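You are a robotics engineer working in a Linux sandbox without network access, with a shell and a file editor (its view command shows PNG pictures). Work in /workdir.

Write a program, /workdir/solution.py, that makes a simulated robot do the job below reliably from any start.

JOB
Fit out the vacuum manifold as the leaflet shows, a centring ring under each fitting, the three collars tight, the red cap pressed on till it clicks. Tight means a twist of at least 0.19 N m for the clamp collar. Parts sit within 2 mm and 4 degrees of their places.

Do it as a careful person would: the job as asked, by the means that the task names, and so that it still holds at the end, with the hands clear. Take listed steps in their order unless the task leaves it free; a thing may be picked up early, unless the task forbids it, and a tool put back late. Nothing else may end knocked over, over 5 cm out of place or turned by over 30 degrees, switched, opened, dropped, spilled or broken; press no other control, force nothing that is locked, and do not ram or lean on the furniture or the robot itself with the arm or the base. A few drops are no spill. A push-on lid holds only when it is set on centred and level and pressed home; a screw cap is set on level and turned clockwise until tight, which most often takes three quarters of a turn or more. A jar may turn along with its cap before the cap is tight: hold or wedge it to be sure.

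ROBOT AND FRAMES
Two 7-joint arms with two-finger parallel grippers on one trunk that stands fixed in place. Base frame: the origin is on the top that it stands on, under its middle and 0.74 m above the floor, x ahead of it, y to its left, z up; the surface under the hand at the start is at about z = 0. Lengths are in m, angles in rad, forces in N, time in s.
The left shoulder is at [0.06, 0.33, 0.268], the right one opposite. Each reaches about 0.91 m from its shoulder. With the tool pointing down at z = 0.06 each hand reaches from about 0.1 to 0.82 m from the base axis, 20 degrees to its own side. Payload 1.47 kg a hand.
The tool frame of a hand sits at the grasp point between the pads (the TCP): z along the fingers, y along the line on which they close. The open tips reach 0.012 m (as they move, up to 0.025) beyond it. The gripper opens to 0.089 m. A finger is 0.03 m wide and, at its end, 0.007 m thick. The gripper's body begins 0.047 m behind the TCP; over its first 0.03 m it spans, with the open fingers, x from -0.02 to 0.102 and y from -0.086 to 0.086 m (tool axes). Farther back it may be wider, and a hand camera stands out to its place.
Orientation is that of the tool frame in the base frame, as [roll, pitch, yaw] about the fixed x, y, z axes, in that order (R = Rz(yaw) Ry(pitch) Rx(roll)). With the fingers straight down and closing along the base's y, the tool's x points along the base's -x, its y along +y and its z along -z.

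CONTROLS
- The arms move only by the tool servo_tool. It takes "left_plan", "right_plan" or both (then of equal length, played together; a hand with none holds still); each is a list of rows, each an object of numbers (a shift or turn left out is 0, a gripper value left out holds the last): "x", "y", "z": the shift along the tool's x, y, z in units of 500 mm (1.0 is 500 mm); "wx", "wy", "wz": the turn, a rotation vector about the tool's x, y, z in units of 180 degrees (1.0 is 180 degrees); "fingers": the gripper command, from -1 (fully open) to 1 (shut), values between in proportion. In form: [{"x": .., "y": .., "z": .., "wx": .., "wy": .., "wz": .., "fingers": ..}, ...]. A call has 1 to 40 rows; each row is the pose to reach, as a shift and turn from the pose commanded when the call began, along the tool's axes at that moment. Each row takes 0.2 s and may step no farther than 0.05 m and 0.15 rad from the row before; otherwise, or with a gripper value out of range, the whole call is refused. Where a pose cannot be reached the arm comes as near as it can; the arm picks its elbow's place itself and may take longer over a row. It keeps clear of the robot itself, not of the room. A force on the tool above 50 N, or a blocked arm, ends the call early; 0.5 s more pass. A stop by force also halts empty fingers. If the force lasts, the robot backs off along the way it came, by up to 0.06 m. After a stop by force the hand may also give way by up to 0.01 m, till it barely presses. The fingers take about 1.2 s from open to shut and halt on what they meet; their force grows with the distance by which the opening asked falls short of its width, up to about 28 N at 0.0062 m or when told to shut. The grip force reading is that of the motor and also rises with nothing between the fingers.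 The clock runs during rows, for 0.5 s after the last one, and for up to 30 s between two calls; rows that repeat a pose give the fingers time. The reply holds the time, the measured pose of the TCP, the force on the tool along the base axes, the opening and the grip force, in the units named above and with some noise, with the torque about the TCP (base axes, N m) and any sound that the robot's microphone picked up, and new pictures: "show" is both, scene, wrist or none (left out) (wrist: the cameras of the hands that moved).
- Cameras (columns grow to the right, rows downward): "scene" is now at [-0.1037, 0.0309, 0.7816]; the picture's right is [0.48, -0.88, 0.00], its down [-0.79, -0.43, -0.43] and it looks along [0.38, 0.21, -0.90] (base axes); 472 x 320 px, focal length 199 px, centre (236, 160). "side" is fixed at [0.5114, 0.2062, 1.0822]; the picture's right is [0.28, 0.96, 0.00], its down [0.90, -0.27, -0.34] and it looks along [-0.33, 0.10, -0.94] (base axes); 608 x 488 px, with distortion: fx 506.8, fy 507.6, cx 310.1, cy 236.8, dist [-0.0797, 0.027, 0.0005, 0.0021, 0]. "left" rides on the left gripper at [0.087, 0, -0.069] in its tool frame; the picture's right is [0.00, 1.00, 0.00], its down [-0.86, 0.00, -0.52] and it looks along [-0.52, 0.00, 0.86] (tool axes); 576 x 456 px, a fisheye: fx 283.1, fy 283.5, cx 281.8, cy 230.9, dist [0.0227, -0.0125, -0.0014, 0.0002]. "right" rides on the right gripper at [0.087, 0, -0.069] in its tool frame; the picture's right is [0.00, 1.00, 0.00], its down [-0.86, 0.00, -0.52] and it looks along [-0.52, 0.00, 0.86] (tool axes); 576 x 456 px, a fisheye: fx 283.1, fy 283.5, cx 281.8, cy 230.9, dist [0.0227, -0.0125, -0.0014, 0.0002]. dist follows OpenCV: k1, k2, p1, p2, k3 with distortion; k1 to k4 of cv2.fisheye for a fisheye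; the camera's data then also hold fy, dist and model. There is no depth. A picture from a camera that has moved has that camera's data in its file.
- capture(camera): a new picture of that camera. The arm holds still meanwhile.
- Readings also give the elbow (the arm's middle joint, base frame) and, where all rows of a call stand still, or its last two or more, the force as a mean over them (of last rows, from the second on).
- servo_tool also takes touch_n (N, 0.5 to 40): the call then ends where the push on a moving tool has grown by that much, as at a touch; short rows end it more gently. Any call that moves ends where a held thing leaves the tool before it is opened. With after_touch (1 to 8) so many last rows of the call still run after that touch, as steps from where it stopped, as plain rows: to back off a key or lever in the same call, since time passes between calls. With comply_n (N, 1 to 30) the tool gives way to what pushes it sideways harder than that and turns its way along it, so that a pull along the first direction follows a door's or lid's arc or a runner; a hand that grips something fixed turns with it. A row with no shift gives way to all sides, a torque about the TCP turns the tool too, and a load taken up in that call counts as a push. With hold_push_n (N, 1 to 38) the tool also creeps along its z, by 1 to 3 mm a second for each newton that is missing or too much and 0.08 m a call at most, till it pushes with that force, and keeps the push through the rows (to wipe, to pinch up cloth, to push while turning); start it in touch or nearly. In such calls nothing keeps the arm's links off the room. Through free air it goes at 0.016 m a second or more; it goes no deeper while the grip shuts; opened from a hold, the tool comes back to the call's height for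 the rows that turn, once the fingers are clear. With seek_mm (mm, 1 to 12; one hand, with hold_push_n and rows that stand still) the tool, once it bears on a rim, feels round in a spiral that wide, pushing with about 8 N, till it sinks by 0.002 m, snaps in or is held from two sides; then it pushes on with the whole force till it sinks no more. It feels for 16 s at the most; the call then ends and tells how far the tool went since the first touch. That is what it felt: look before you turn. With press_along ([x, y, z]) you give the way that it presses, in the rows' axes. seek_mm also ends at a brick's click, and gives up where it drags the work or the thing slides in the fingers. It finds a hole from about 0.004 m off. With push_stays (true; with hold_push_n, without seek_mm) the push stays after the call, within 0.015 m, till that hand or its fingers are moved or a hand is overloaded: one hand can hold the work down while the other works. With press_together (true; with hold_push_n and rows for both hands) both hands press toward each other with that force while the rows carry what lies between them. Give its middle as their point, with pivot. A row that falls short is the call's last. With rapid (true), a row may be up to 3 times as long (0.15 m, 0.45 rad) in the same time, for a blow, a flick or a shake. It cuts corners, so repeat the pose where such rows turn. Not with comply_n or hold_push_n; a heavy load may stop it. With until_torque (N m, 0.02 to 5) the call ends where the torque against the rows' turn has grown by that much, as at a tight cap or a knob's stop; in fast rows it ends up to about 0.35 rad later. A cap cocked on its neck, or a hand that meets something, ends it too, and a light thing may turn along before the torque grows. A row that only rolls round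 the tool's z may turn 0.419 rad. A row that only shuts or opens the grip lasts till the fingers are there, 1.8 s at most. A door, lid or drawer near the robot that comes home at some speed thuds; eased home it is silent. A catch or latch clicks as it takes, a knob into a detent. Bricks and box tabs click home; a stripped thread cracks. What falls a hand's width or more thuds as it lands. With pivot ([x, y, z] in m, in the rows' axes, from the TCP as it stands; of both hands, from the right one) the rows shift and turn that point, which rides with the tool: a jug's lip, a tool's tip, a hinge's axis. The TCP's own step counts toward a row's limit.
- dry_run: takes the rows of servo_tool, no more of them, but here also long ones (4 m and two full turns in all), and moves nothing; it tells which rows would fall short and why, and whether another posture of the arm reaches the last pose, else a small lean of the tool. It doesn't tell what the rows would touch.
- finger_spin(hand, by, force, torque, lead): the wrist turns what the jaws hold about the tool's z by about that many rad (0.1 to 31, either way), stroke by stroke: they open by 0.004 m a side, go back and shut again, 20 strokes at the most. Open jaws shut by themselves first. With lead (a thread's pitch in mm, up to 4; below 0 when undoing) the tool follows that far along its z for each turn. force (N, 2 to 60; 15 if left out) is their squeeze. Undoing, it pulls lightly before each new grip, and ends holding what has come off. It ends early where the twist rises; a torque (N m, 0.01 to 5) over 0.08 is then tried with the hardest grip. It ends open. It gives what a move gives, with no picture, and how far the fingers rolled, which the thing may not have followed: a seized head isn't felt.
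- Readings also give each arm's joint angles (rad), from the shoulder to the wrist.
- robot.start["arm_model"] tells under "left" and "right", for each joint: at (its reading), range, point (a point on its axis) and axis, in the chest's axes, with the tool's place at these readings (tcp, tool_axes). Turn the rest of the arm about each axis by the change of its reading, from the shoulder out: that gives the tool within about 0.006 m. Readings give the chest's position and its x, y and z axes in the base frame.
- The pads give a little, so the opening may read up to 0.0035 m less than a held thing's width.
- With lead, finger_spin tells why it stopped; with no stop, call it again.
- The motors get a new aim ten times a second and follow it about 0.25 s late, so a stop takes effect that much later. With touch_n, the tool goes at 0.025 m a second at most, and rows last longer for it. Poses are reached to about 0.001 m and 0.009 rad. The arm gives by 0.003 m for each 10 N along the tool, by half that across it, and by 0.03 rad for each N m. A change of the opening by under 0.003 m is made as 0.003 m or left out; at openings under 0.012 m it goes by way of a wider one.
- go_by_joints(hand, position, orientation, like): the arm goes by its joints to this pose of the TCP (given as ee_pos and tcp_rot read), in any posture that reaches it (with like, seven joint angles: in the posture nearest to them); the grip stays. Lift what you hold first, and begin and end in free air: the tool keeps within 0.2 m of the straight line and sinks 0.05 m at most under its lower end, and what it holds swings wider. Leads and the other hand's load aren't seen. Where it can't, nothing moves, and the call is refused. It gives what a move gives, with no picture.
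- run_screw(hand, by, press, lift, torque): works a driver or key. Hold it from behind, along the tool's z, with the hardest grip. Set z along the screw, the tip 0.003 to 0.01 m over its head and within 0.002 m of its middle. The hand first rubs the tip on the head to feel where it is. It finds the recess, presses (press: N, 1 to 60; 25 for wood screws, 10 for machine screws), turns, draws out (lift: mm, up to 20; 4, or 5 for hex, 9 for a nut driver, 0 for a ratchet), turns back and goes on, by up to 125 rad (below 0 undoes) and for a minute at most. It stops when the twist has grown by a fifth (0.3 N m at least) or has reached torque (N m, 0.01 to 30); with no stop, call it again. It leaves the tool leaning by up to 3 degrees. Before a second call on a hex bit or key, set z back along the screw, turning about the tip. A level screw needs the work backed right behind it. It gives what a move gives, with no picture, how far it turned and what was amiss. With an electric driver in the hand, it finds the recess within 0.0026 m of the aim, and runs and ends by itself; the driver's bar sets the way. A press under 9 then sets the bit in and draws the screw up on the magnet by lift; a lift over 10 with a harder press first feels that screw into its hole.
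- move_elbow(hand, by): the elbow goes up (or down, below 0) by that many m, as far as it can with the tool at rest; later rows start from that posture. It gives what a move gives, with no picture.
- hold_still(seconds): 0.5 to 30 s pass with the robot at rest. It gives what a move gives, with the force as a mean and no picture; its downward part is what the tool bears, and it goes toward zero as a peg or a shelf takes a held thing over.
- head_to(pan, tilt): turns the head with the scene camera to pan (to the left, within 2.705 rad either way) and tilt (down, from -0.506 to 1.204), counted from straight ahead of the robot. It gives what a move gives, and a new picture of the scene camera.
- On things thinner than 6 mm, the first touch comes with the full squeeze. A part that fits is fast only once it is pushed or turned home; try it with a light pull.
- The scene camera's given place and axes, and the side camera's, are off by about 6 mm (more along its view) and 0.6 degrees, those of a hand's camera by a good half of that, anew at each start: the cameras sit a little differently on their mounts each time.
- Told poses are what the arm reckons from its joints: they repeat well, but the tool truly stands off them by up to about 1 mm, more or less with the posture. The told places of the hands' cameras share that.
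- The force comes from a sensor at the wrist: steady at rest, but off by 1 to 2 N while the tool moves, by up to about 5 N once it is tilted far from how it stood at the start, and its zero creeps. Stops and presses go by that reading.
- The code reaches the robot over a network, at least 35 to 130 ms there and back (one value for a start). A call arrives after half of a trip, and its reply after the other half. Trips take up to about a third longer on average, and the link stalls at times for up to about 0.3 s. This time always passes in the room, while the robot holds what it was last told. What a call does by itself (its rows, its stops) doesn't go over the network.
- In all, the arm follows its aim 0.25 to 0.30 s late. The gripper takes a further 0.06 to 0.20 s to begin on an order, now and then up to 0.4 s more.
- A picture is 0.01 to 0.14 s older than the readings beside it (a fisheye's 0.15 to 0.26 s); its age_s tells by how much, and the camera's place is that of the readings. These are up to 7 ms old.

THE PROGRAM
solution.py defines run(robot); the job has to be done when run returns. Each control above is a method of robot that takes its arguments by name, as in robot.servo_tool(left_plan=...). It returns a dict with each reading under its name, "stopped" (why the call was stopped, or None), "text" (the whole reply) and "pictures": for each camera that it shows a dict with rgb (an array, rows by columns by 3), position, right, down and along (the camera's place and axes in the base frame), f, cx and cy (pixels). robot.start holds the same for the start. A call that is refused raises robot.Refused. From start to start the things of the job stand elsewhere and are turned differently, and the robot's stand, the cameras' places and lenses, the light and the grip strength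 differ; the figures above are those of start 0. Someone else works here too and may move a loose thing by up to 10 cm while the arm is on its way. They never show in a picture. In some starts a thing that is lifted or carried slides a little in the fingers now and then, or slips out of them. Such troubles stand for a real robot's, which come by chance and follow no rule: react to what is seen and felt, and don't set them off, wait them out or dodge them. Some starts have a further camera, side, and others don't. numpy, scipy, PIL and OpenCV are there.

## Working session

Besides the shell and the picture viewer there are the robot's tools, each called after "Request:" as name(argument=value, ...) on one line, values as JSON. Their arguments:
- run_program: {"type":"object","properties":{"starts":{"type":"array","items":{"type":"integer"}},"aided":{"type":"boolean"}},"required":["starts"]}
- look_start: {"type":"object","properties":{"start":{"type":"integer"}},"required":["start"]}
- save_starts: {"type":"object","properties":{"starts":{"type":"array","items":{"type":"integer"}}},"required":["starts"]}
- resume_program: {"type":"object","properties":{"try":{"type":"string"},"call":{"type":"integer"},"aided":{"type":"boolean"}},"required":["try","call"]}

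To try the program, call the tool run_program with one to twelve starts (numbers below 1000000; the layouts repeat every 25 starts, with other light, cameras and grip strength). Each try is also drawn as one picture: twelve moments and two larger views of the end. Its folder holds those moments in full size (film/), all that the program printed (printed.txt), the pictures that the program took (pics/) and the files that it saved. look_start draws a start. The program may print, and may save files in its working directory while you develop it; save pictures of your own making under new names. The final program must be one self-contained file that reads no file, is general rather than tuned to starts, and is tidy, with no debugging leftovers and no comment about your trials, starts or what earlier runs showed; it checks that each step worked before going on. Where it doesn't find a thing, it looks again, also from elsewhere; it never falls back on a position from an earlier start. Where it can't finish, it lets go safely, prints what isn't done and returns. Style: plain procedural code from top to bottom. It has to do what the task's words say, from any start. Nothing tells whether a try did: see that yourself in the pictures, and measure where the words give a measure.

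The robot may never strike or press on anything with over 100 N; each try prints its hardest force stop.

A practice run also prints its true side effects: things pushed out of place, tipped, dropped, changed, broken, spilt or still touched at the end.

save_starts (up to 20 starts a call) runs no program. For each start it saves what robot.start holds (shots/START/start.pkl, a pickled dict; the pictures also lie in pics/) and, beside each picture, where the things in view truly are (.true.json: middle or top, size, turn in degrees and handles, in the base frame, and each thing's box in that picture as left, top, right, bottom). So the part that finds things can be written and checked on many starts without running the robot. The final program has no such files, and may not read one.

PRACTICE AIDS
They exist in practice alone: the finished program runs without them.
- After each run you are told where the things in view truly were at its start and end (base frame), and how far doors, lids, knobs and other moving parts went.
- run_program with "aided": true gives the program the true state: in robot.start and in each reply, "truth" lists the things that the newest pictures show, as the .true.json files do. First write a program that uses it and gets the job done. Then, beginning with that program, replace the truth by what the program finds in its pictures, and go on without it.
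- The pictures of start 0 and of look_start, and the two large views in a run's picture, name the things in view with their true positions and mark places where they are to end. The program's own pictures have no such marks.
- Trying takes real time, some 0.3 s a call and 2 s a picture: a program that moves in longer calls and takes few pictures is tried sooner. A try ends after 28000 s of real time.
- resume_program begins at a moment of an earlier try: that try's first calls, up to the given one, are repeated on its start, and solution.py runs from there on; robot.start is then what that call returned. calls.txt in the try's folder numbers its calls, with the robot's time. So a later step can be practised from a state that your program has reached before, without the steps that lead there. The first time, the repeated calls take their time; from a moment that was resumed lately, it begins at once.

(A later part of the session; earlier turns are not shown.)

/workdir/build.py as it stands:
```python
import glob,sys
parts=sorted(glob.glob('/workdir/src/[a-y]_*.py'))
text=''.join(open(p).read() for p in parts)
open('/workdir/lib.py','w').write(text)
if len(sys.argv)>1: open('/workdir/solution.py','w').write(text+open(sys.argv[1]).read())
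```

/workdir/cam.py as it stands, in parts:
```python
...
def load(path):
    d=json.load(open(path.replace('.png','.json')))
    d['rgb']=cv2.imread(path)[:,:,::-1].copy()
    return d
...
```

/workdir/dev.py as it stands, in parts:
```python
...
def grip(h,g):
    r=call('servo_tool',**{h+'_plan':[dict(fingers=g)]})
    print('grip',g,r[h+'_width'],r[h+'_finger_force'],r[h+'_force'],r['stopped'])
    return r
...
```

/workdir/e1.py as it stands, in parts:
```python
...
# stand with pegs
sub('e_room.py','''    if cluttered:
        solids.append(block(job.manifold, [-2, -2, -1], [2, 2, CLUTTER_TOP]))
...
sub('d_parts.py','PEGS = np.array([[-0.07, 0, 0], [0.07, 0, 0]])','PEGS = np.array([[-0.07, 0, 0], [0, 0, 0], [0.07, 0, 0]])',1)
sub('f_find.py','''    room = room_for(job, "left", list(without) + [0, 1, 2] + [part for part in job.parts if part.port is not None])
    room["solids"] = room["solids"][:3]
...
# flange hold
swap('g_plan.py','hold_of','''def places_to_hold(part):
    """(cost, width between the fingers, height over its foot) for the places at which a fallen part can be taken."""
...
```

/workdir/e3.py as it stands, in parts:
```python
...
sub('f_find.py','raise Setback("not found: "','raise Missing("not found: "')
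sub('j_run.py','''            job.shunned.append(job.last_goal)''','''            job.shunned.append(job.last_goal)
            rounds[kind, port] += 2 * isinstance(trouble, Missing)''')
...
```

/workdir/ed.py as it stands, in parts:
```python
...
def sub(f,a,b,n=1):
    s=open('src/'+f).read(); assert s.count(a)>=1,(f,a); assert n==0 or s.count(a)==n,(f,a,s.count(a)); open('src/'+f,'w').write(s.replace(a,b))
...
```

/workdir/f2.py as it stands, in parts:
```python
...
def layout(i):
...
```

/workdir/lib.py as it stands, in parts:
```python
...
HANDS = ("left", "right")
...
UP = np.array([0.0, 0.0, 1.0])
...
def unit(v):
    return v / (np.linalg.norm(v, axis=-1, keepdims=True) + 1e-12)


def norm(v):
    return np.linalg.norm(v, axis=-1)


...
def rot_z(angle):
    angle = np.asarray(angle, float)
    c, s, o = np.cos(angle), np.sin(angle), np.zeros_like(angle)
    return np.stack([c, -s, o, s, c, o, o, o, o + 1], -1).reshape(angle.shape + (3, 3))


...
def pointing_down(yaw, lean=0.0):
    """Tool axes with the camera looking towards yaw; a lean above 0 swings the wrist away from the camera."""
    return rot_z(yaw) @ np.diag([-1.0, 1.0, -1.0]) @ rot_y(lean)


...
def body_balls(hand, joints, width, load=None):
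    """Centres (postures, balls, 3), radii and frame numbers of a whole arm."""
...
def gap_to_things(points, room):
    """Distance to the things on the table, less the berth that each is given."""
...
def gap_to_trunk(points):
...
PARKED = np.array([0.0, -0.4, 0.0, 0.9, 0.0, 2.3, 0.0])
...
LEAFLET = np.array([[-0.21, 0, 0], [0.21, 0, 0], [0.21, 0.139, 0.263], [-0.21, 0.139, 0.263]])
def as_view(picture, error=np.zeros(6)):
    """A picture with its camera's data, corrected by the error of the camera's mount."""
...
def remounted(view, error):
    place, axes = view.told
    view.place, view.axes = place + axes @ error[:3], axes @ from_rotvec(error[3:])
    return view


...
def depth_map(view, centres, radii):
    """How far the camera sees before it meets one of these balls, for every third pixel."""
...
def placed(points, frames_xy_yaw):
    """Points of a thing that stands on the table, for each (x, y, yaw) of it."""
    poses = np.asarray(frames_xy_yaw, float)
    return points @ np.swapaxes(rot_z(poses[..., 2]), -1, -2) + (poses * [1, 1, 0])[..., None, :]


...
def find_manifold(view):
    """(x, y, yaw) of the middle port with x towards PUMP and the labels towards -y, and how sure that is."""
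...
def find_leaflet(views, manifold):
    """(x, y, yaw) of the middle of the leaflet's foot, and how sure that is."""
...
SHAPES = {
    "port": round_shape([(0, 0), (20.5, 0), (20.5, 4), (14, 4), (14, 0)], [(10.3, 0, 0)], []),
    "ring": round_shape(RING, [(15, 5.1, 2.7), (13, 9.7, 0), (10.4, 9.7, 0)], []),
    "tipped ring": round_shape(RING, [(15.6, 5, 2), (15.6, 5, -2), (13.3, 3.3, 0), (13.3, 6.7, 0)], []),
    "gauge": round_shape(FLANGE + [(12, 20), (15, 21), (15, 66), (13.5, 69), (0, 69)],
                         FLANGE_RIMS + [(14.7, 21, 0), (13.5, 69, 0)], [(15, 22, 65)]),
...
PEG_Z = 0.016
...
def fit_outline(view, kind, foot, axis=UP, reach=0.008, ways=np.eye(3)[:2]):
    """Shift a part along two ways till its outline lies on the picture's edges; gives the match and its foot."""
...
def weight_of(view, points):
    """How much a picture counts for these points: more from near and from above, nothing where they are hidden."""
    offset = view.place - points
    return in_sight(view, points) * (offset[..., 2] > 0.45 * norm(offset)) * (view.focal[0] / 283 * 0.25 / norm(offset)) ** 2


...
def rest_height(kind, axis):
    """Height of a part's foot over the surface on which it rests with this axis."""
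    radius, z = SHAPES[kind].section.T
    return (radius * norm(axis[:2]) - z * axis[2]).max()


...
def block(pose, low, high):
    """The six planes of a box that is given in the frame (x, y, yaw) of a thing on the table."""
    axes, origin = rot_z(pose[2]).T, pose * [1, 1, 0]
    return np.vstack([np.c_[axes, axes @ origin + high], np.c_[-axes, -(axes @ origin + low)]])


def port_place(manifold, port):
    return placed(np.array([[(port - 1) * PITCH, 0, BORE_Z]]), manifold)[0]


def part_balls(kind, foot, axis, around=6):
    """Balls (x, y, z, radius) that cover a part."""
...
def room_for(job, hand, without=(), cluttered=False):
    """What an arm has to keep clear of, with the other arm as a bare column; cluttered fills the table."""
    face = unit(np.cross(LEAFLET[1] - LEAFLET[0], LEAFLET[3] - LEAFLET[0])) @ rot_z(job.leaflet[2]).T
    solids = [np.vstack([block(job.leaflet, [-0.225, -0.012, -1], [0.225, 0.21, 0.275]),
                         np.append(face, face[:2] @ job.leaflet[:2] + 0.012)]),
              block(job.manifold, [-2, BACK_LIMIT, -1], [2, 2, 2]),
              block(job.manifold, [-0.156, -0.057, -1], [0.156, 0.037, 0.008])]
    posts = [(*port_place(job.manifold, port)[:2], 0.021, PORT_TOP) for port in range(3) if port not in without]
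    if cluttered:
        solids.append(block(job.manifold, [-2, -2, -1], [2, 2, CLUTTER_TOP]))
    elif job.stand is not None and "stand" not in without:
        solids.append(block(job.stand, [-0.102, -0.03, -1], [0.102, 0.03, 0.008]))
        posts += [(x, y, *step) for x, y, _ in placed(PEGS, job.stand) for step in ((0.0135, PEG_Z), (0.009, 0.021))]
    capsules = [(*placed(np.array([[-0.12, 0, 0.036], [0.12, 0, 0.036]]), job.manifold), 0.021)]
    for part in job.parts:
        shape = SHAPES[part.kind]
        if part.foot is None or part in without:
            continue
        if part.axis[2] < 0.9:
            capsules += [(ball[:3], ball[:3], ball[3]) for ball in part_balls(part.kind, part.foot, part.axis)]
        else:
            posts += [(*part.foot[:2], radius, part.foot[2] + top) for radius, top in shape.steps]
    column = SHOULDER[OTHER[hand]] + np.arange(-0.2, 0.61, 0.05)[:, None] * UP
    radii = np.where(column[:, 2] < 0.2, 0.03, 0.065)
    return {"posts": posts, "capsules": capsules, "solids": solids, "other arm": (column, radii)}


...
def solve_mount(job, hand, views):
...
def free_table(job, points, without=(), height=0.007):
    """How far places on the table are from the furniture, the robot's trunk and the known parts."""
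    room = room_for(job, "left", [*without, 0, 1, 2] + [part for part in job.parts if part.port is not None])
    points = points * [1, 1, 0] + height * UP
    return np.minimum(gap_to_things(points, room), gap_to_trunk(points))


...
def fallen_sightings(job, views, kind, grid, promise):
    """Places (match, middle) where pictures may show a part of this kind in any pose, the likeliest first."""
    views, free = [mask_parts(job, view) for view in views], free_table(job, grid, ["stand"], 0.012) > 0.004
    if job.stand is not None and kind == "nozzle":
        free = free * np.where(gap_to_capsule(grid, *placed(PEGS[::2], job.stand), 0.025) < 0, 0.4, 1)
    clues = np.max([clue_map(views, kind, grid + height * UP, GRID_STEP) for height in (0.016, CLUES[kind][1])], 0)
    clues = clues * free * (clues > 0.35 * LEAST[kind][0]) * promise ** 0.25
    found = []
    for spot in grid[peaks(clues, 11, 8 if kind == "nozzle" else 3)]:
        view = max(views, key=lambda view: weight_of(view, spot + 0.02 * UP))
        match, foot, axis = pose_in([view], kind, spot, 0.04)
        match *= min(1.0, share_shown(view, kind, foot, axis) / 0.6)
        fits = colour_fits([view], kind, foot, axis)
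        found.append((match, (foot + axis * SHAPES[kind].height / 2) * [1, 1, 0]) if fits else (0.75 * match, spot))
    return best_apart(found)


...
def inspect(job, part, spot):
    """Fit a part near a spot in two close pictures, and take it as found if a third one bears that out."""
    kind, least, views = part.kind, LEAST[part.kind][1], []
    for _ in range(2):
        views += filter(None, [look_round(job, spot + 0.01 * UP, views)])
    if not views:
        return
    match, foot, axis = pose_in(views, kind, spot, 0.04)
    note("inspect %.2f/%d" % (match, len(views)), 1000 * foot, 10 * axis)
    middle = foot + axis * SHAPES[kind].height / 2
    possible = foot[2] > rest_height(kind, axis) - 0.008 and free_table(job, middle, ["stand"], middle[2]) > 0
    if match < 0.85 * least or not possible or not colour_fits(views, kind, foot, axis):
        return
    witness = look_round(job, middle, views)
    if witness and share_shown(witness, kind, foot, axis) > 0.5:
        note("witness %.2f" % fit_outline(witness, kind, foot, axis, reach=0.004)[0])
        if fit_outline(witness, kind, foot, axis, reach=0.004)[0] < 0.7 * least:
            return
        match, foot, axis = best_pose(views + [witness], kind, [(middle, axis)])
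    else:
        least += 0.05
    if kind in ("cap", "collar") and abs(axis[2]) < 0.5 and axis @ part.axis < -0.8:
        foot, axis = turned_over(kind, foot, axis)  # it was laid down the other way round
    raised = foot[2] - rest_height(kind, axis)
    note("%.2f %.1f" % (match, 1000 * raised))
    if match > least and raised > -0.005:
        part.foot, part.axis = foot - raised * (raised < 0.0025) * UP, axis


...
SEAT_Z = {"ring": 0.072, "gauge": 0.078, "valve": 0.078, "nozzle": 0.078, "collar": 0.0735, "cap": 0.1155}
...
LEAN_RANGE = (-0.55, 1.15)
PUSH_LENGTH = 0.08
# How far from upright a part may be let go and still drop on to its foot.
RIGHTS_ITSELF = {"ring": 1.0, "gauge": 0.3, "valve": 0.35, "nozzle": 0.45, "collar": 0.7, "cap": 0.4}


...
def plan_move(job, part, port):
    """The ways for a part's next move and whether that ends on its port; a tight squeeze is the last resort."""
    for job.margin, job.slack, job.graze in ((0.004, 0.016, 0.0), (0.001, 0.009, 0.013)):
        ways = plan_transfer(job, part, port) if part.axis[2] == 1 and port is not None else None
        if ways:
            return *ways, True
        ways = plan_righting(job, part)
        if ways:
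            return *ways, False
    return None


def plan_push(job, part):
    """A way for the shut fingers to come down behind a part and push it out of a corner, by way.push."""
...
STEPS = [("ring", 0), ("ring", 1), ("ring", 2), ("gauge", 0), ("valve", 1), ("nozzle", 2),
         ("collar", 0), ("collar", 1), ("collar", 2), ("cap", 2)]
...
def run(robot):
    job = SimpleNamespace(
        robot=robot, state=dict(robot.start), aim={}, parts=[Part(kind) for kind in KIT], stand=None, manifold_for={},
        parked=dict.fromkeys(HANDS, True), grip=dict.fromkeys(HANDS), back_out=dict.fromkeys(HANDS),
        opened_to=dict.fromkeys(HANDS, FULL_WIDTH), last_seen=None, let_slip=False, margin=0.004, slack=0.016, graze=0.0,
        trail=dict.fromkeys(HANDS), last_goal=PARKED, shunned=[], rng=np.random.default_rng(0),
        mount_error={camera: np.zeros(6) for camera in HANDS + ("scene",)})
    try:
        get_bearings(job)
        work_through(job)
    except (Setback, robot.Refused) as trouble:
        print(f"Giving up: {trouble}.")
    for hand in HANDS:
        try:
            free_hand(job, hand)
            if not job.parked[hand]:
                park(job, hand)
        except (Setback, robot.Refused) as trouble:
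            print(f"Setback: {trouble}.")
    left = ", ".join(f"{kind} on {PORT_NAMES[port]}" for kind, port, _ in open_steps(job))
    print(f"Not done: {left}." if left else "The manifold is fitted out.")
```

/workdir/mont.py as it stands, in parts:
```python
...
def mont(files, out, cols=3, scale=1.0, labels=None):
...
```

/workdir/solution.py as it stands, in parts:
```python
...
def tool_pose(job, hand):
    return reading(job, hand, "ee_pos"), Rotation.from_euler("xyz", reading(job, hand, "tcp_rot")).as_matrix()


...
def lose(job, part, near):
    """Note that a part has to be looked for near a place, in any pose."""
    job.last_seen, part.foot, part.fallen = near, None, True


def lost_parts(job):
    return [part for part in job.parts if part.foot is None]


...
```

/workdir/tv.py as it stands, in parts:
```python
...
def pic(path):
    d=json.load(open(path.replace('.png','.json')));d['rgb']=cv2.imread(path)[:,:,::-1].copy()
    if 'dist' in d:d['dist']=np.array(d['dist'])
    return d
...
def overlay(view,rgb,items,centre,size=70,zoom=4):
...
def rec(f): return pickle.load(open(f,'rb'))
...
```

```bash
cd /workdir && cp -r src src_031 && cp lib.py lib_031.py && python3 - <<'E'
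from ed import *
sub('e_room.py','''    face = unit(np.cross(LEAFLET[1] - LEAFLET[0], LEAFLET[3] - LEAFLET[0])) @ rot_z(job.leaflet[2]).T
    solids = [np.vstack([block(job.leaflet, [-0.225, -0.012, -1], [0.225, 0.21, 0.275]),
                         np.append(face, face[:2] @ job.leaflet[:2] + 0.012)]),
''','''    face = unit(np.cross(LEAFLET[1] - LEAFLET[0], LEAFLET[3] - LEAFLET[0])) @ rot_z(job.leaflet[2]).T
    berth = -0.005 if "berth" in without else job.berth
    half = LEAFLET[1, 0] + berth
    solids = [np.vstack([block(job.leaflet, [-half, -0.8 * berth, -1], [half, 0.21, 0.275]),
                         np.append(face, face[:2] @ job.leaflet[:2] + 0.8 * berth)]),
''')
sub('f_find.py','free_table(job, grid, ["stand"], 0.012)','free_table(job, grid, ["stand", "berth"], 0.012)',2)
sub('f_find.py','free_table(job, middle, ["stand"], middle[2])','free_table(job, middle, ["stand", "berth"], middle[2])')
sub('g_plan.py','''    for job.margin, job.slack, job.graze in ((0.004, 0.016, 0.0), (0.001, 0.009, 0.013)):
''','''    for job.margin, job.slack, job.graze, job.berth in SQUEEZES:
''')
sub('g_plan.py','''PUSH_LENGTH = 0.08
''','''PUSH_LENGTH = 0.08
# From roomy to tight: clearance kept, spare opening of the fingers, leeway for a load, and berth given to the leaflet.
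SQUEEZES = ((0.004, 0.016, 0.0, 0.015), (0.001, 0.009, 0.013, 0.015), (0.001, 0.009, 0.013, 0.003))
''')
sub('j_run.py','''last_seen=None, let_slip=False, margin=0.004, slack=0.016, graze=0.0,
        trail=dict.fromkeys(HANDS), last_goal=PARKED, shunned=[], rng=np.random.default_rng(0),
        mount_error={camera: np.zeros(6) for camera in HANDS + ("scene",)})
''','''last_seen=None, let_slip=False,
        trail=dict.fromkeys(HANDS), last_goal=PARKED, shunned=[], rng=np.random.default_rng(0),
        mount_error={camera: np.zeros(6) for camera in HANDS + ("scene",)})
    job.margin, job.slack, job.graze, job.berth = SQUEEZES[0]
''')
E
sed -i 's/graze=0.0,/graze=0.0,berth=0.015,/' tv.py f2.py && python3 build.py && cat > mc3.py <<'E'
from f2 import *
import lib, lib_031
lib.note=lib_031.note=lambda *a:None
def trial(seed):
    rng=np.random.default_rng(seed);i=rng.choice([k for k in range(25) if k!=17]);job=layout(i)
    step=rng.integers(2,10)
    for kind,port in STEPS[:step+1]:
        part=sorted([p for p in job.parts if p.kind==kind and p.port is None],key=lambda part: norm((part.foot - port_place(job.manifold, port))[:2]))[0]
        if (kind,port)!=STEPS[step]: part.port=port;part.foot=np.append(port_place(job.manifold,port)[:2],SEAT_Z[kind])
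    part.foot=None
    true=job.leaflet+rng.normal(size=3)*[0.003,0.003,0.005]
    tj=SimpleNamespace(**{**vars(job),'leaflet':true,'berth':0.0});room=room_for(tj,'left')
    while True:
        tilt=rng.choice({'ring':[0],'gauge':[1.65],'valve':[1.7],'nozzle':[1.85],'collar':[0,np.pi/2,np.pi],'cap':[np.pi/2]}[kind])
        axis=rot_z(rng.uniform(0,7))@[np.sin(tilt),0,np.cos(tilt)] if tilt not in (0,np.pi) else np.cos(tilt)*UP
        side=rng.choice([-1,0,0,1])
        loc,way=(np.array([rng.uniform(-.2,.2),-0.08,0]),np.array([0,1,0])) if side==0 else (np.array([side*0.29,rng.uniform(0.0,0.14),0]),np.array([-side,0,0]))
        for d in np.arange(0,0.1,0.001):
            spot=placed((loc+d*way)[None],true)[0]
            foot=spot-axis*[1,1,0]*SHAPES[kind].height/2+rest_height(kind,axis)*UP
            B=part_balls(kind,foot,axis,12)
            if gap_to_things(B[:,:3],{**room,'posts':[],'capsules':[],'solids':room['solids'][:1]}).min()<0.008: break
        if min(gap_to_things(B[:,:3],room).min(),gap_to_trunk(B[:,:3]).min())>0.006: break
    res=[]
    for L in (lib_031,lib):
        part.foot=None; job.berth=0.015
        seen=L.free_table(job,spot,['stand','berth'],0.012)>0.004
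        part.foot,part.axis=foot,axis
        pl=L.plan_move(job,part,port)
        what='direct' if pl and pl[2] else 'none' if not pl else 'right' if (pointing_down(0,pl[0].grip.lean)@pl[0].grip.axis)[2]>min(axis[2]+0.5,0.9) else 'move'
        if not pl: what='push' if L.plan_push(job,part) else 'FAIL'
        gap=None
        if pl:
            w=pl[0];c,r,_=body_balls(w.hand,w.near,w.grip.width+job.slack)
            gap=round(1000*float((gap_to_things(c,{**room,'posts':[],'capsules':[],'solids':room['solids'][:1]})-r).min()))
        res.append((bool(seen),what,gap))
    return (seed,int(i),kind,round(float(tilt),1),int(side),spot[:2].round(3).tolist(),*res)
if __name__=='__main__':
    from collections import Counter
    with Pool(2) as P: o=P.map(trial,list(range(int(sys.argv[1]),int(sys.argv[2]))),1)
    for k in (6,7): print(Counter(x[k][1] for x in o),'masked',sum(not x[k][0] for x in o))
    for x in o:
        if x[6][1]!=x[7][1] or x[7][1] in ('FAIL','push') or not x[7][0]: print(*x)
E
time python3 mc3.py 0 80
```

```text
Still running in the background as job /tmp/bash_jobs.1000/b7dc7feae72d (pid 10610).
```

```bash
cat /tmp/bash_jobs.1000/b7dc7feae72d/stdout /tmp/bash_jobs.1000/b7dc7feae72d/stderr
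```

```text
Counter({'FAIL': 29, 'right': 26, 'move': 13, 'direct': 9, 'push': 3}) masked 15
Counter({'right': 34, 'move': 18, 'direct': 11, 'FAIL': 10, 'push': 7}) masked 0
3 20 ring 0.0 -1 [0.686, 0.122] (False, 'FAIL', None) (True, 'FAIL', None)
4 18 cap 1.6 0 [0.413, 0.051] (False, 'FAIL', None) (True, 'push', None)
8 18 valve 1.7 -1 [0.443, 0.398] (False, 'FAIL', None) (True, 'push', None)
10 19 cap 1.6 -1 [0.68, 0.003] (False, 'FAIL', None) (True, 'FAIL', None)
15 23 collar 1.6 0 [0.478, 0.042] (True, 'FAIL', None) (True, 'right', 5)
19 14 nozzle 1.9 -1 [0.72, 0.043] (True, 'FAIL', None) (True, 'FAIL', None)
24 9 valve 1.7 0 [0.313, -0.077] (False, 'FAIL', None) (True, 'push', None)
27 0 collar 1.6 1 [0.49, 0.045] (True, 'push', None) (True, 'right', 5)
28 15 collar 0.0 -1 [0.697, 0.257] (True, 'FAIL', None) (True, 'right', 10)
29 23 ring 0.0 0 [0.435, 0.322] (True, 'FAIL', None) (True, 'direct', 4)
30 2 gauge 1.6 -1 [0.752, 0.172] (True, 'FAIL', None) (True, 'FAIL', None)
31 13 cap 1.6 0 [0.674, 0.237] (True, 'FAIL', None) (True, 'move', 4)
33 22 nozzle 1.9 0 [0.382, -0.064] (True, 'push', None) (True, 'right', 4)
34 1 ring 0.0 -1 [0.432, 0.167] (True, 'FAIL', None) (True, 'push', None)
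35 2 valve 1.7 0 [0.562, 0.07] (True, 'FAIL', None) (True, 'move', 6)
40 13 collar 1.6 0 [0.527, 0.14] (True, 'FAIL', None) (True, 'right', 4)
41 15 cap 1.6 -1 [0.703, 0.23] (False, 'FAIL', None) (True, 'FAIL', None)
42 2 collar 0.0 -1 [0.815, 0.12] (True, 'FAIL', None) (True, 'FAIL', None)
45 23 collar 1.6 0 [0.479, 0.016] (True, 'FAIL', None) (True, 'right', 3)
46 12 cap 1.6 1 [0.359, -0.163] (False, 'FAIL', None) (True, 'push', None)
50 19 collar 3.1 -1 [0.686, 0.017] (True, 'FAIL', None) (True, 'FAIL', None)
51 9 cap 1.6 1 [0.357, -0.211] (False, 'FAIL', None) (True, 'FAIL', None)
52 24 collar 1.6 0 [0.474, 0.113] (True, 'FAIL', None) (True, 'right', 4)
58 12 valve 1.7 1 [0.316, -0.141] (True, 'FAIL', None) (True, 'move', 1)
61 10 valve 1.7 1 [0.533, -0.351] (True, 'push', None) (True, 'right', 7)
63 10 collar 0.0 -1 [0.566, 0.13] (True, 'FAIL', None) (True, 'direct', 12)
64 12 cap 1.6 1 [0.392, -0.2] (False, 'FAIL', None) (True, 'push', None)
66 23 cap 1.6 0 [0.463, 0.157] (True, 'FAIL', None) (True, 'move', 2)
68 11 nozzle 1.9 0 [0.552, 0.167] (False, 'FAIL', None) (True, 'move', 6)
74 4 cap 1.6 0 [0.666, 0.157] (False, 'FAIL', None) (True, 'push', None)
76 13 collar 3.1 -1 [0.756, 0.228] (True, 'FAIL', None) (True, 'FAIL', None)
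79 2 cap 1.6 1 [0.44, -0.16] (False, 'FAIL', None) (True, 'FAIL', None)

real	10m20.094s
user	17m44.049s
sys	0m1.429s
```

```bash
cd /workdir && python3 build.py hook.py && ls x*.py && cat x5.py
```

```text
x1.py
x2.py
x3.py
x4.py
x5.py
x6.py


# dev only: force one push per dropped kind
_move_on = move_on
_pushed = set()
def move_on(job, kind, port):
    if kind in _spoilt and kind not in _pushed and kind in ("ring", "valve", "collar", "cap"):
        _pushed.add(kind)
        lost = lost_parts(job)
        if lost:
            search(job, [], job.last_seen)
            way = plan_push(job, lost[0])
            note("<<push>>", bool(way), way and (1000 * lost[0].foot, 1000 * way.push, way.axes[2]))
            if way:
                return push_out(job, lost[0], way)
    return _move_on(job, kind, port)
```

Request:
run_program(starts=[249,244], aided=true)

```text
start 249: the program ran to its end; ended at 1043 s after 587 calls; force stops 0; side effects: none; picture: runs/034_start249/film.png
truly, at the start (base frame, m): centring ring middle [0.375, 0.547, 0.021], turned -113.0 degrees; gauge head middle [0.376, 0.21, 0.035], turned 37.0 degrees; centring ring middle [0.348, 0.483, 0.021], turned -113.0 degrees; vent valve middle [0.478, 0.324, 0.028], turned 9.0 degrees; centring ring middle [0.321, 0.418, 0.021], turned -113.0 degrees; hose nozzle middle [0.59, 0.358, 0.027], turned -87.0 degrees; clamp collar middle [0.275, 0.017, 0.011], turned -97.0 degrees; clamp collar middle [0.185, 0.285, 0.011], turned -14.0 degrees; clamp collar middle [0.332, 0.138, 0.011], turned -146.0 degrees; dust cap middle [0.128, -0.043, 0.012], turned 174.0 degrees; leaflet middle [0.53, 0.017, 0.133], turned -129.0 degrees; ring stand middle [0.348, 0.483,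 0.011], turned -113.0 degrees
truly, at the end (base frame, m): centring ring middle [0.186, 0.111, 0.076], turned 163.0 degrees; gauge head middle [0.313, 0.238, 0.113], turned 37.0 degrees; centring ring middle [0.25, 0.174, 0.076], turned 171.0 degrees; vent valve middle [0.25, 0.175, 0.106], turned -20.0 degrees; centring ring middle [0.313, 0.238, 0.076], turned -142.0 degrees; hose nozzle middle [0.186, 0.111, 0.105], turned -111.0 degrees; clamp collar middle [0.186, 0.111, 0.078], turned -88.0 degrees; clamp collar middle [0.25, 0.175, 0.078], turned -5.0 degrees; clamp collar middle [0.313, 0.238, 0.078], turned -150.0 degrees; dust cap middle [0.186, 0.111, 0.126], turned 85.0 degrees
Setback: the nozzle slipped out of the fingers.
Setback: the fingers met something on their way to the collar.
The manifold is fitted out.

start 244: the program ran to its end; ended at 992 s after 546 calls; force stops 0; side effects: none; picture: runs/034_start244/film.png
truly, at the start (base frame, m): centring ring middle [0.483, 0.395, 0.021], turned -100.0 degrees; gauge head middle [0.341, 0.181, 0.035], turned 27.0 degrees; centring ring middle [0.471, 0.326, 0.021], turned -100.0 degrees; vent valve middle [0.601, 0.466, 0.028], turned -79.0 degrees; centring ring middle [0.459, 0.257, 0.021], turned -100.0 degrees; hose nozzle middle [0.34, 0.51, 0.027], turned -61.0 degrees; clamp collar middle [0.094, -0.024, 0.011], turned -131.0 degrees; clamp collar middle [0.038, 0.206, 0.011], turned 133.0 degrees; clamp collar middle [0.393, 0.115, 0.011], turned -75.0 degrees; dust cap middle [0.029, 0.077, 0.012], turned 66.0 degrees; leaflet middle [0.509, -0.139, 0.133], turned -139.0 degrees; ring stand middle [0.471, 0.326, 0.011], turned -100.0 degrees
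truly, at the end (base frame, m): gauge head middle [0.313, 0.239, 0.113], turned -33.0 degrees; centring ring middle [0.25, 0.174, 0.076], turned -130.0 degrees; vent valve middle [0.25, 0.174, 0.106], turned -141.0 degrees; centring ring middle [0.313, 0.239, 0.076], turned -84.0 degrees; hose nozzle middle [0.185, 0.111, 0.105], turned -151.0 degrees; clamp collar middle [0.186, 0.111, 0.078], turned 173.0 degrees; clamp collar middle [0.25, 0.175, 0.078], turned 9.0 degrees; clamp collar middle [0.313, 0.238, 0.078], turned -53.0 degrees; dust cap middle [0.185, 0.111, 0.126], turned 52.0 degrees
The manifold is fitted out.
```

```bash
cd /workdir && grep -n capture runs/033_start249/calls.txt | sed -n 62,80p; ls runs/033_start249/pics/*.png | sed 's/.*\///' | sort -n | sed -n 66,84p | tr '\n' ' '; sed -n '/^def look(/,/^$/p;/^def as_view/,/^$/p;/^def robot_balls/,/^$/p;/^def remounted/,/^$/p;/^def weight_of/,/^$/p;/^def confirm/,/^$/p' src/*.py; cat runs/033_start244/pics/045_left.json; cat > c249c.py <<'E'
from f2 import *
import lib
def views_of(run,hand,lo,hi):
    out=[]
    for f in sorted(glob.glob(f'runs/{run}/pics/*_{hand}.png')):
        n=int(os.path.basename(f).split('_')[0])
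        if lo<=n<=hi:
            v=as_view(pic(f),np.zeros(6)); v.depth=np.full_like(depth_map(v,np.array([[0,0,-5.]]),np.array([0.001])),9); v.name=n; out.append(v)
    return out
if __name__=='__main__':
    man,leaf,_,_=rec('c249.pkl')
    job=SimpleNamespace(manifold=man,mount_error={h:np.zeros(6) for h in HANDS},manifold_for={})
    solve_mount(job,'right',views_of('033_start249','right',10,40)); solve_mount(job,'left',views_of('033_start249','left',44,71))
    print(job)
    pickle.dump((job.manifold,job.mount_error,job.manifold_for,leaf),open('c249c.pkl','wb'))
E
python3 c249c.py
```

```text
296:296 492.5 s capture
299:299 499.9 s capture
302:302 504.7 s capture
305:305 510.5 s capture
308:308 514.1 s capture
316:316 537.9 s capture
319:319 541.2 s capture
323:323 547.6 s capture
327:327 557.3 s capture
332:332 571.4 s capture
335:335 576.8 s capture
338:338 586.6 s capture
341:341 589.8 s capture
347:347 600.8 s capture
351:351 612.3 s capture
355:355 618.7 s capture
360:360 630.1 s capture
366:366 647.4 s capture
372:372 672.4 s capture
339_left.png 342_left.png 345_left.png 349_left.png 352_left.png 362_right.png 365_right.png 369_right.png 373_right.png 379_left.png 382_left.png 385_left.png 388_left.png 395_right.png 399_right.png 403_right.png 409_left.png 415_left.png 422_left.png def as_view(picture, error=np.zeros(6)):
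    """A picture with its camera's data, corrected by the error of the camera's mount."""
    left, _, right = np.linalg.svd(np.array([picture[name] for name in ("right", "down", "along")]).T)
    view = SimpleNamespace(
        told=(np.array(picture["position"], float), left @ right), dist=picture.get("dist"),
        focal=np.array([picture["f"], picture.get("fy", picture["f"])]), middle=np.array([picture["cx"], picture["cy"]]))
    rgb = cv2.GaussianBlur(np.asarray(picture["rgb"], np.float32), (0, 0), 0.7) + 12
    view.colour = np.log(rgb)
    view.grey = view.colour.mean(2)
    slope = cv2.Sobel(rgb, -1, 1, 0, scale=1 / 8) + 1j * cv2.Sobel(rgb, -1, 0, 1, scale=1 / 8)
    strength = np.sqrt((np.abs(slope) ** 2).mean(2)) + 1e-3
    weakest = 0.03 * cv2.blur(rgb.mean(2), (9, 9))
    edges = (slope ** 2).mean(2) / strength / (cv2.dilate(strength, np.ones((5, 5))) + weakest)
    view.edges = np.dstack([edges.real, edges.imag]).astype(np.float32)
    view.soft_edges = cv2.GaussianBlur(view.edges, (0, 0), 1.5)
    return remounted(view, error)

def remounted(view, error):
    place, axes = view.told
    view.place, view.axes = place + axes @ error[:3], axes @ from_rotvec(error[3:])
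    return view

def robot_balls(job):
    """Centres and radii of balls that cover the robot as it stands."""
    trunk = trunk_balls()
    arms = [body_balls(hand, reading(job, hand, "joint angles"), reading(job, hand, "width")) for hand in HANDS]
    return np.vstack([trunk[:, :3]] + [arm[0][0] for arm in arms]), np.concatenate([trunk[:, 3]] + [arm[1] for arm in arms])

def look(job, camera):
    if camera in HANDS:
        order(job, "hold_still", seconds=0.5)
    view = as_view(order(job, "capture", camera=camera)["pictures"][camera], job.mount_error[camera])
    view.depth = depth_map(view, *robot_balls(job))
    return view

def weight_of(view, points):
    """How much a picture counts for these points: more from near and from above, nothing where they are hidden."""
    offset = view.place - points
    return in_sight(view, points) * (offset[..., 2] > 0.45 * norm(offset)) * (view.focal[0] / 283 * 0.25 / norm(offset)) ** 2

def confirm(views, kind, foot, axis=UP, reach=0.008):
    """Fit a part in the three pictures that show it best; gives the mean match and its foot."""
    body = foot + np.linspace(0, SHAPES[kind].height, 3)[:, None] * axis
    weights = np.array([weight_of(view, body).mean() for view in views])
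    best = [k for k in np.argsort(-weights)[:3] if weights[k] > max(0.1, weights.max() / 3)]
    if not best:
        return 0.0, foot
    scores, feet = zip(*(fit_outline(views[k], kind, foot, axis, reach) for k in best))
    return np.average(scores, weights=weights[best]), np.average(feet, 0, weights[best] * (np.array(scores) + 1e-3) ** 2)

{"position": [0.1754, 0.1559, 0.2109], "right": [-0.2482, 0.9687, -0.0031], "down": [0.8286, 0.2139, 0.5173], "along": [0.5018, 0.1258, -0.8558], "f": 283.1, "cx": 281.8, "cy": 230.9, "fy": 283.5, "dist": [0.0227, -0.0125, -0.0014, 0.0002], "model": "fisheye", "age_s": 0.196}namespace(manifold=array([ 0.249 ,  0.1745, -2.3573]), mount_error={'left': array([-0.0027,  0.0014, -0.0033, -0.0026,  0.0028,  0.0017]), 'right': array([-0.    , -0.0009, -0.0073,  0.0046,  0.0041,  0.0023])}, manifold_for={'right': array([ 0.2494,  0.1736, -2.3545]), 'left': array([ 0.249 ,  0.1745, -2.3573])})
```

```bash
cd /workdir && python3 - <<'E'
import pickle,numpy as np
man,me,mf,leaf=pickle.load(open('c249c.pkl','rb'))
L=lambda a:f"np.array({np.round(a,6).tolist()})"
open('x7.py','w').write(f'''

# dev only: go on from a resumed moment
def get_bearings(job):
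    job.manifold, job.leaflet = {L(man)}, {L(leaf)}
    job.mount_error.update(left={L(me['left'])}, right={L(me['right'])})
    job.manifold_for.update(left={L(mf['left'])}, right={L(mf['right'])})
    job.stand = np.array([0.348, 0.483, np.radians(-113)])
    for hand in HANDS:
        job.aim[hand], job.parked[hand] = tool_pose(job, hand), False
    for kind, port in STEPS[:5]:
        part = next(p for p in job.parts if p.kind == kind and p.foot is None)
        part.port, part.foot = port, np.append(port_place(job.manifold, port)[:2], SEAT_Z[kind])
    for kind, x, y in (("collar", .275, .017), ("collar", .185, .285), ("collar", .332, .138), ("cap", .128, -.043)):
        next(p for p in job.parts if p.kind == kind and p.foot is None).foot = np.array([x, y, 0.0])
    lose(job, lost_parts(job)[0], np.array([0.59, 0.358, 0.05]))
''')
E
cat hook.py x7.py > hx.py && python3 build.py hx.py && tail -n 18 solution.py | cut -c1-160
```

```text
        if odd: _log.write(f"<<call {_n[1]} {control} {odd}>> ")
    return reply


# dev only: go on from a resumed moment
def get_bearings(job):
    job.manifold, job.leaflet = np.array([0.249038, 0.174486, -2.357267]), np.array([0.450036, 0.083525, -2.256022])
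    job.mount_error.update(left=np.array([-0.002651, 0.001442, -0.003252, -0.002568, 0.002828, 0.001742]), right=np.array([-1e-06, -0.000913, -0.00728, 0.00461,
    job.manifold_for.update(left=np.array([0.249038, 0.174486, -2.357267]), right=np.array([0.249419, 0.173605, -2.354465]))
    job.stand = np.array([0.348, 0.483, np.radians(-113)])
    for hand in HANDS:
        job.aim[hand], job.parked[hand] = tool_pose(job, hand), False
    for kind, port in STEPS[:5]:
        part = next(p for p in job.parts if p.kind == kind and p.foot is None)
        part.port, part.foot = port, np.append(port_place(job.manifold, port)[:2], SEAT_Z[kind])
    for kind, x, y in (("collar", .275, .017), ("collar", .185, .285), ("collar", .332, .138), ("cap", .128, -.043)):
        next(p for p in job.parts if p.kind == kind and p.foot is None).foot = np.array([x, y, 0.0])
    lose(job, lost_parts(job)[0], np.array([0.59, 0.358, 0.05]))
```

Request:
resume_program(try="033_start249", call=296, aided=true)

```text
start 249: the program ran to its end; ended at 1160 s after 341 calls; force stops 0; side effects: none; picture: runs/035_start249/film.png
truly, at the start (base frame, m): centring ring middle [0.375, 0.547, 0.021], turned -113.0 degrees; gauge head middle [0.376, 0.21, 0.035], turned 37.0 degrees; centring ring middle [0.348, 0.483, 0.021], turned -113.0 degrees; vent valve middle [0.478, 0.324, 0.028], turned 9.0 degrees; centring ring middle [0.321, 0.418, 0.021], turned -113.0 degrees; hose nozzle middle [0.59, 0.358, 0.027], turned -87.0 degrees; clamp collar middle [0.275, 0.017, 0.011], turned -97.0 degrees; clamp collar middle [0.185, 0.285, 0.011], turned -14.0 degrees; clamp collar middle [0.332, 0.138, 0.011], turned -146.0 degrees; dust cap middle [0.128, -0.043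, 0.012], turned 174.0 degrees; leaflet middle [0.53, 0.017, 0.133], turned -129.0 degrees; ring stand middle [0.348, 0.483, 0.011], turned -113.0 degrees
truly, at the end (base frame, m): centring ring middle [0.186, 0.11, 0.076], turned 76.0 degrees; gauge head middle [0.313, 0.238, 0.113], turned -38.0 degrees; centring ring middle [0.249, 0.174, 0.076], turned 171.0 degrees; vent valve middle [0.249, 0.174, 0.106], turned -5.0 degrees; centring ring middle [0.313, 0.238, 0.076], turned -141.0 degrees; hose nozzle middle [0.186, 0.11, 0.105], turned 168.0 degrees; clamp collar middle [0.186, 0.111, 0.078], turned -68.0 degrees; clamp collar middle [0.25, 0.175, 0.078], turned -6.0 degrees; clamp collar middle [0.313, 0.238, 0.078], turned -88.0 degrees; dust cap middle [0.186, 0.11, 0.126], turned 65.0 degrees
The manifold is fitted out.
```

```bash
cd /workdir && head -n 6 runs/035_start249/log.txt | cut -c1-900; cat > c244.py <<'E'
from c249c import *
lib.note=lambda *a:None
R='033_start244'
sv=as_view(pic(f'runs/{R}/pics/006_scene.png'),np.zeros(6)); sv.depth=np.full_like(depth_map(sv,np.array([[0,0,-5.]]),np.array([0.001])),9)
s,man=find_manifold(sv); _,leaf=find_leaflet([sv],man)
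job=SimpleNamespace(manifold=man,leaflet=leaf,mount_error={h:np.zeros(6) for h in HANDS},manifold_for={},parts=[],stand=None,berth=0.015)
solve_mount(job,'right',views_of(R,'right',10,40)); solve_mount(job,'left',views_of(R,'left',44,70))
rings=[np.array([0.483,0.395,PEG_Z]),np.array([0.471,0.326,PEG_Z]),np.array([0.459,0.257,PEG_Z])]
ims=[];labs=[]
for h in HANDS:
    for v in views_of(R,h,10,325):
        remounted(v,job.mount_error[h])
        w=[float(weight_of(v,r+0.005*UP)) for r in rings]
        if max(w)>0.5:
            m=[fit_outline(v,'ring',r,reach=0.004)[0] for r in rings]
            print(h,v.name,np.round(w,2),np.round(m,2))
            ims.append(overlay(v,pic(f'runs/{R}/pics/{v.name:03d}_{h}.png')['rgb'],[],rings[1],size=130,zoom=0.8));labs.append(f'{v.name}{h[0]}')
mont(ims[:24],'m244b.png',6,1.0,labs)
E
python3 c244.py
```

```text
v1 v2 v3 inspect 0.33/2 [657.1 204.6  29.6] [-1.5  8.7 -4.8]; v4 witness 0.25; 0.33 -2.9; 
nozzle2 l c1.7 l0.65>1.15 <<stage>>; v5 hover 0.25 [-5.3  2.2  0. ]; v6 near 0.14/0.15; <<refused left [-0.7, 1.3, 1.0, 0.9, 0.2, 1.4, -1.8] [0.73, 0.3, 0.15] it found no way there; nothing moved >>; 
nozzle2 l c0.6 l0.00>0.00 ; v7 hover 0.50 [-1.  -9.9  0. ]; 
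nozzle2 l c0.4 l0.00>0.00 ; v8 hover 0.52 [0.5 0.1 0. ]; v9 near 0.45/0.45; v10 grip 0.51  [-0.1]; seat 0.74/1.0 [ 0.1 -0.6]; touch [-0.3 -0.2 -0.1]; v11 set 0.45 [ 0.  -0.6]; 
collar0 l c1.6 l0.00>0.00 ; v12 hover 0.48 [-0.4  0.1  0. ]; v13 near 0.47/0.47; v14 grip 0.52  [0.8]; seat 0.47/0.9 [-0.3 -0.1]; touch [-0.1  0.4  0.3]; v15 set 0.30 [ 0.2 -0.3]; v16 
turn l 2.4 0.31 [0.4 0.4]; stop 18.5; -0.14; 0.17; 0.19; 0.22; 0.21; 0.23; 0.27; 
left 52 [0.37 0.48 0.64] [0.46 0.49 0.5 ]
left 66 [0.   0.   0.88] [0.   0.   0.52]
left 78 [0.69 0.54 0.  ] [0.32 0.26 0.  ]
left 115 [1.79 1.31 0.89] [0.75 0.6  0.05]
left 119 [2.   2.44 0.  ] [0.77 0.79 0.  ]
left 123 [1.76 1.2  0.79] [0.73 0.54 0.43]
left 157 [0.93 0.67 0.  ] [0.48 0.51 0.49]
left 160 [1.52 0.   0.  ] [0.65 0.   0.  ]
left 164 [0.61 0.49 0.  ] [0.5  0.49 0.46]
left 200 [0.54 0.43 0.33] [0.5  0.37 0.03]
left 295 [0.37 0.49 0.64] [0.48 0.49 0.5 ]
left 307 [0.   0.   0.88] [0.   0.   0.53]
left 318 [0.69 0.53 0.  ] [0.27 0.16 0.  ]
right 16 [0.36 0.44 0.52] [0.49 0.43 0.04]
right 23 [0.   0.69 0.79] [0.   0.11 0.52]
right 37 [0.36 0.48 0.64] [0.48 0.51 0.52]
right 263 [0.36 0.44 0.51] [0.49 0.36 0.06]
right 269 [0.   0.69 0.78] [0.   0.16 0.52]
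right 273 [0.   0.   0.51] [0.   0.   0.65]
right 282 [0.37 0.49 0.65] [0.49 0.52 0.52]
```

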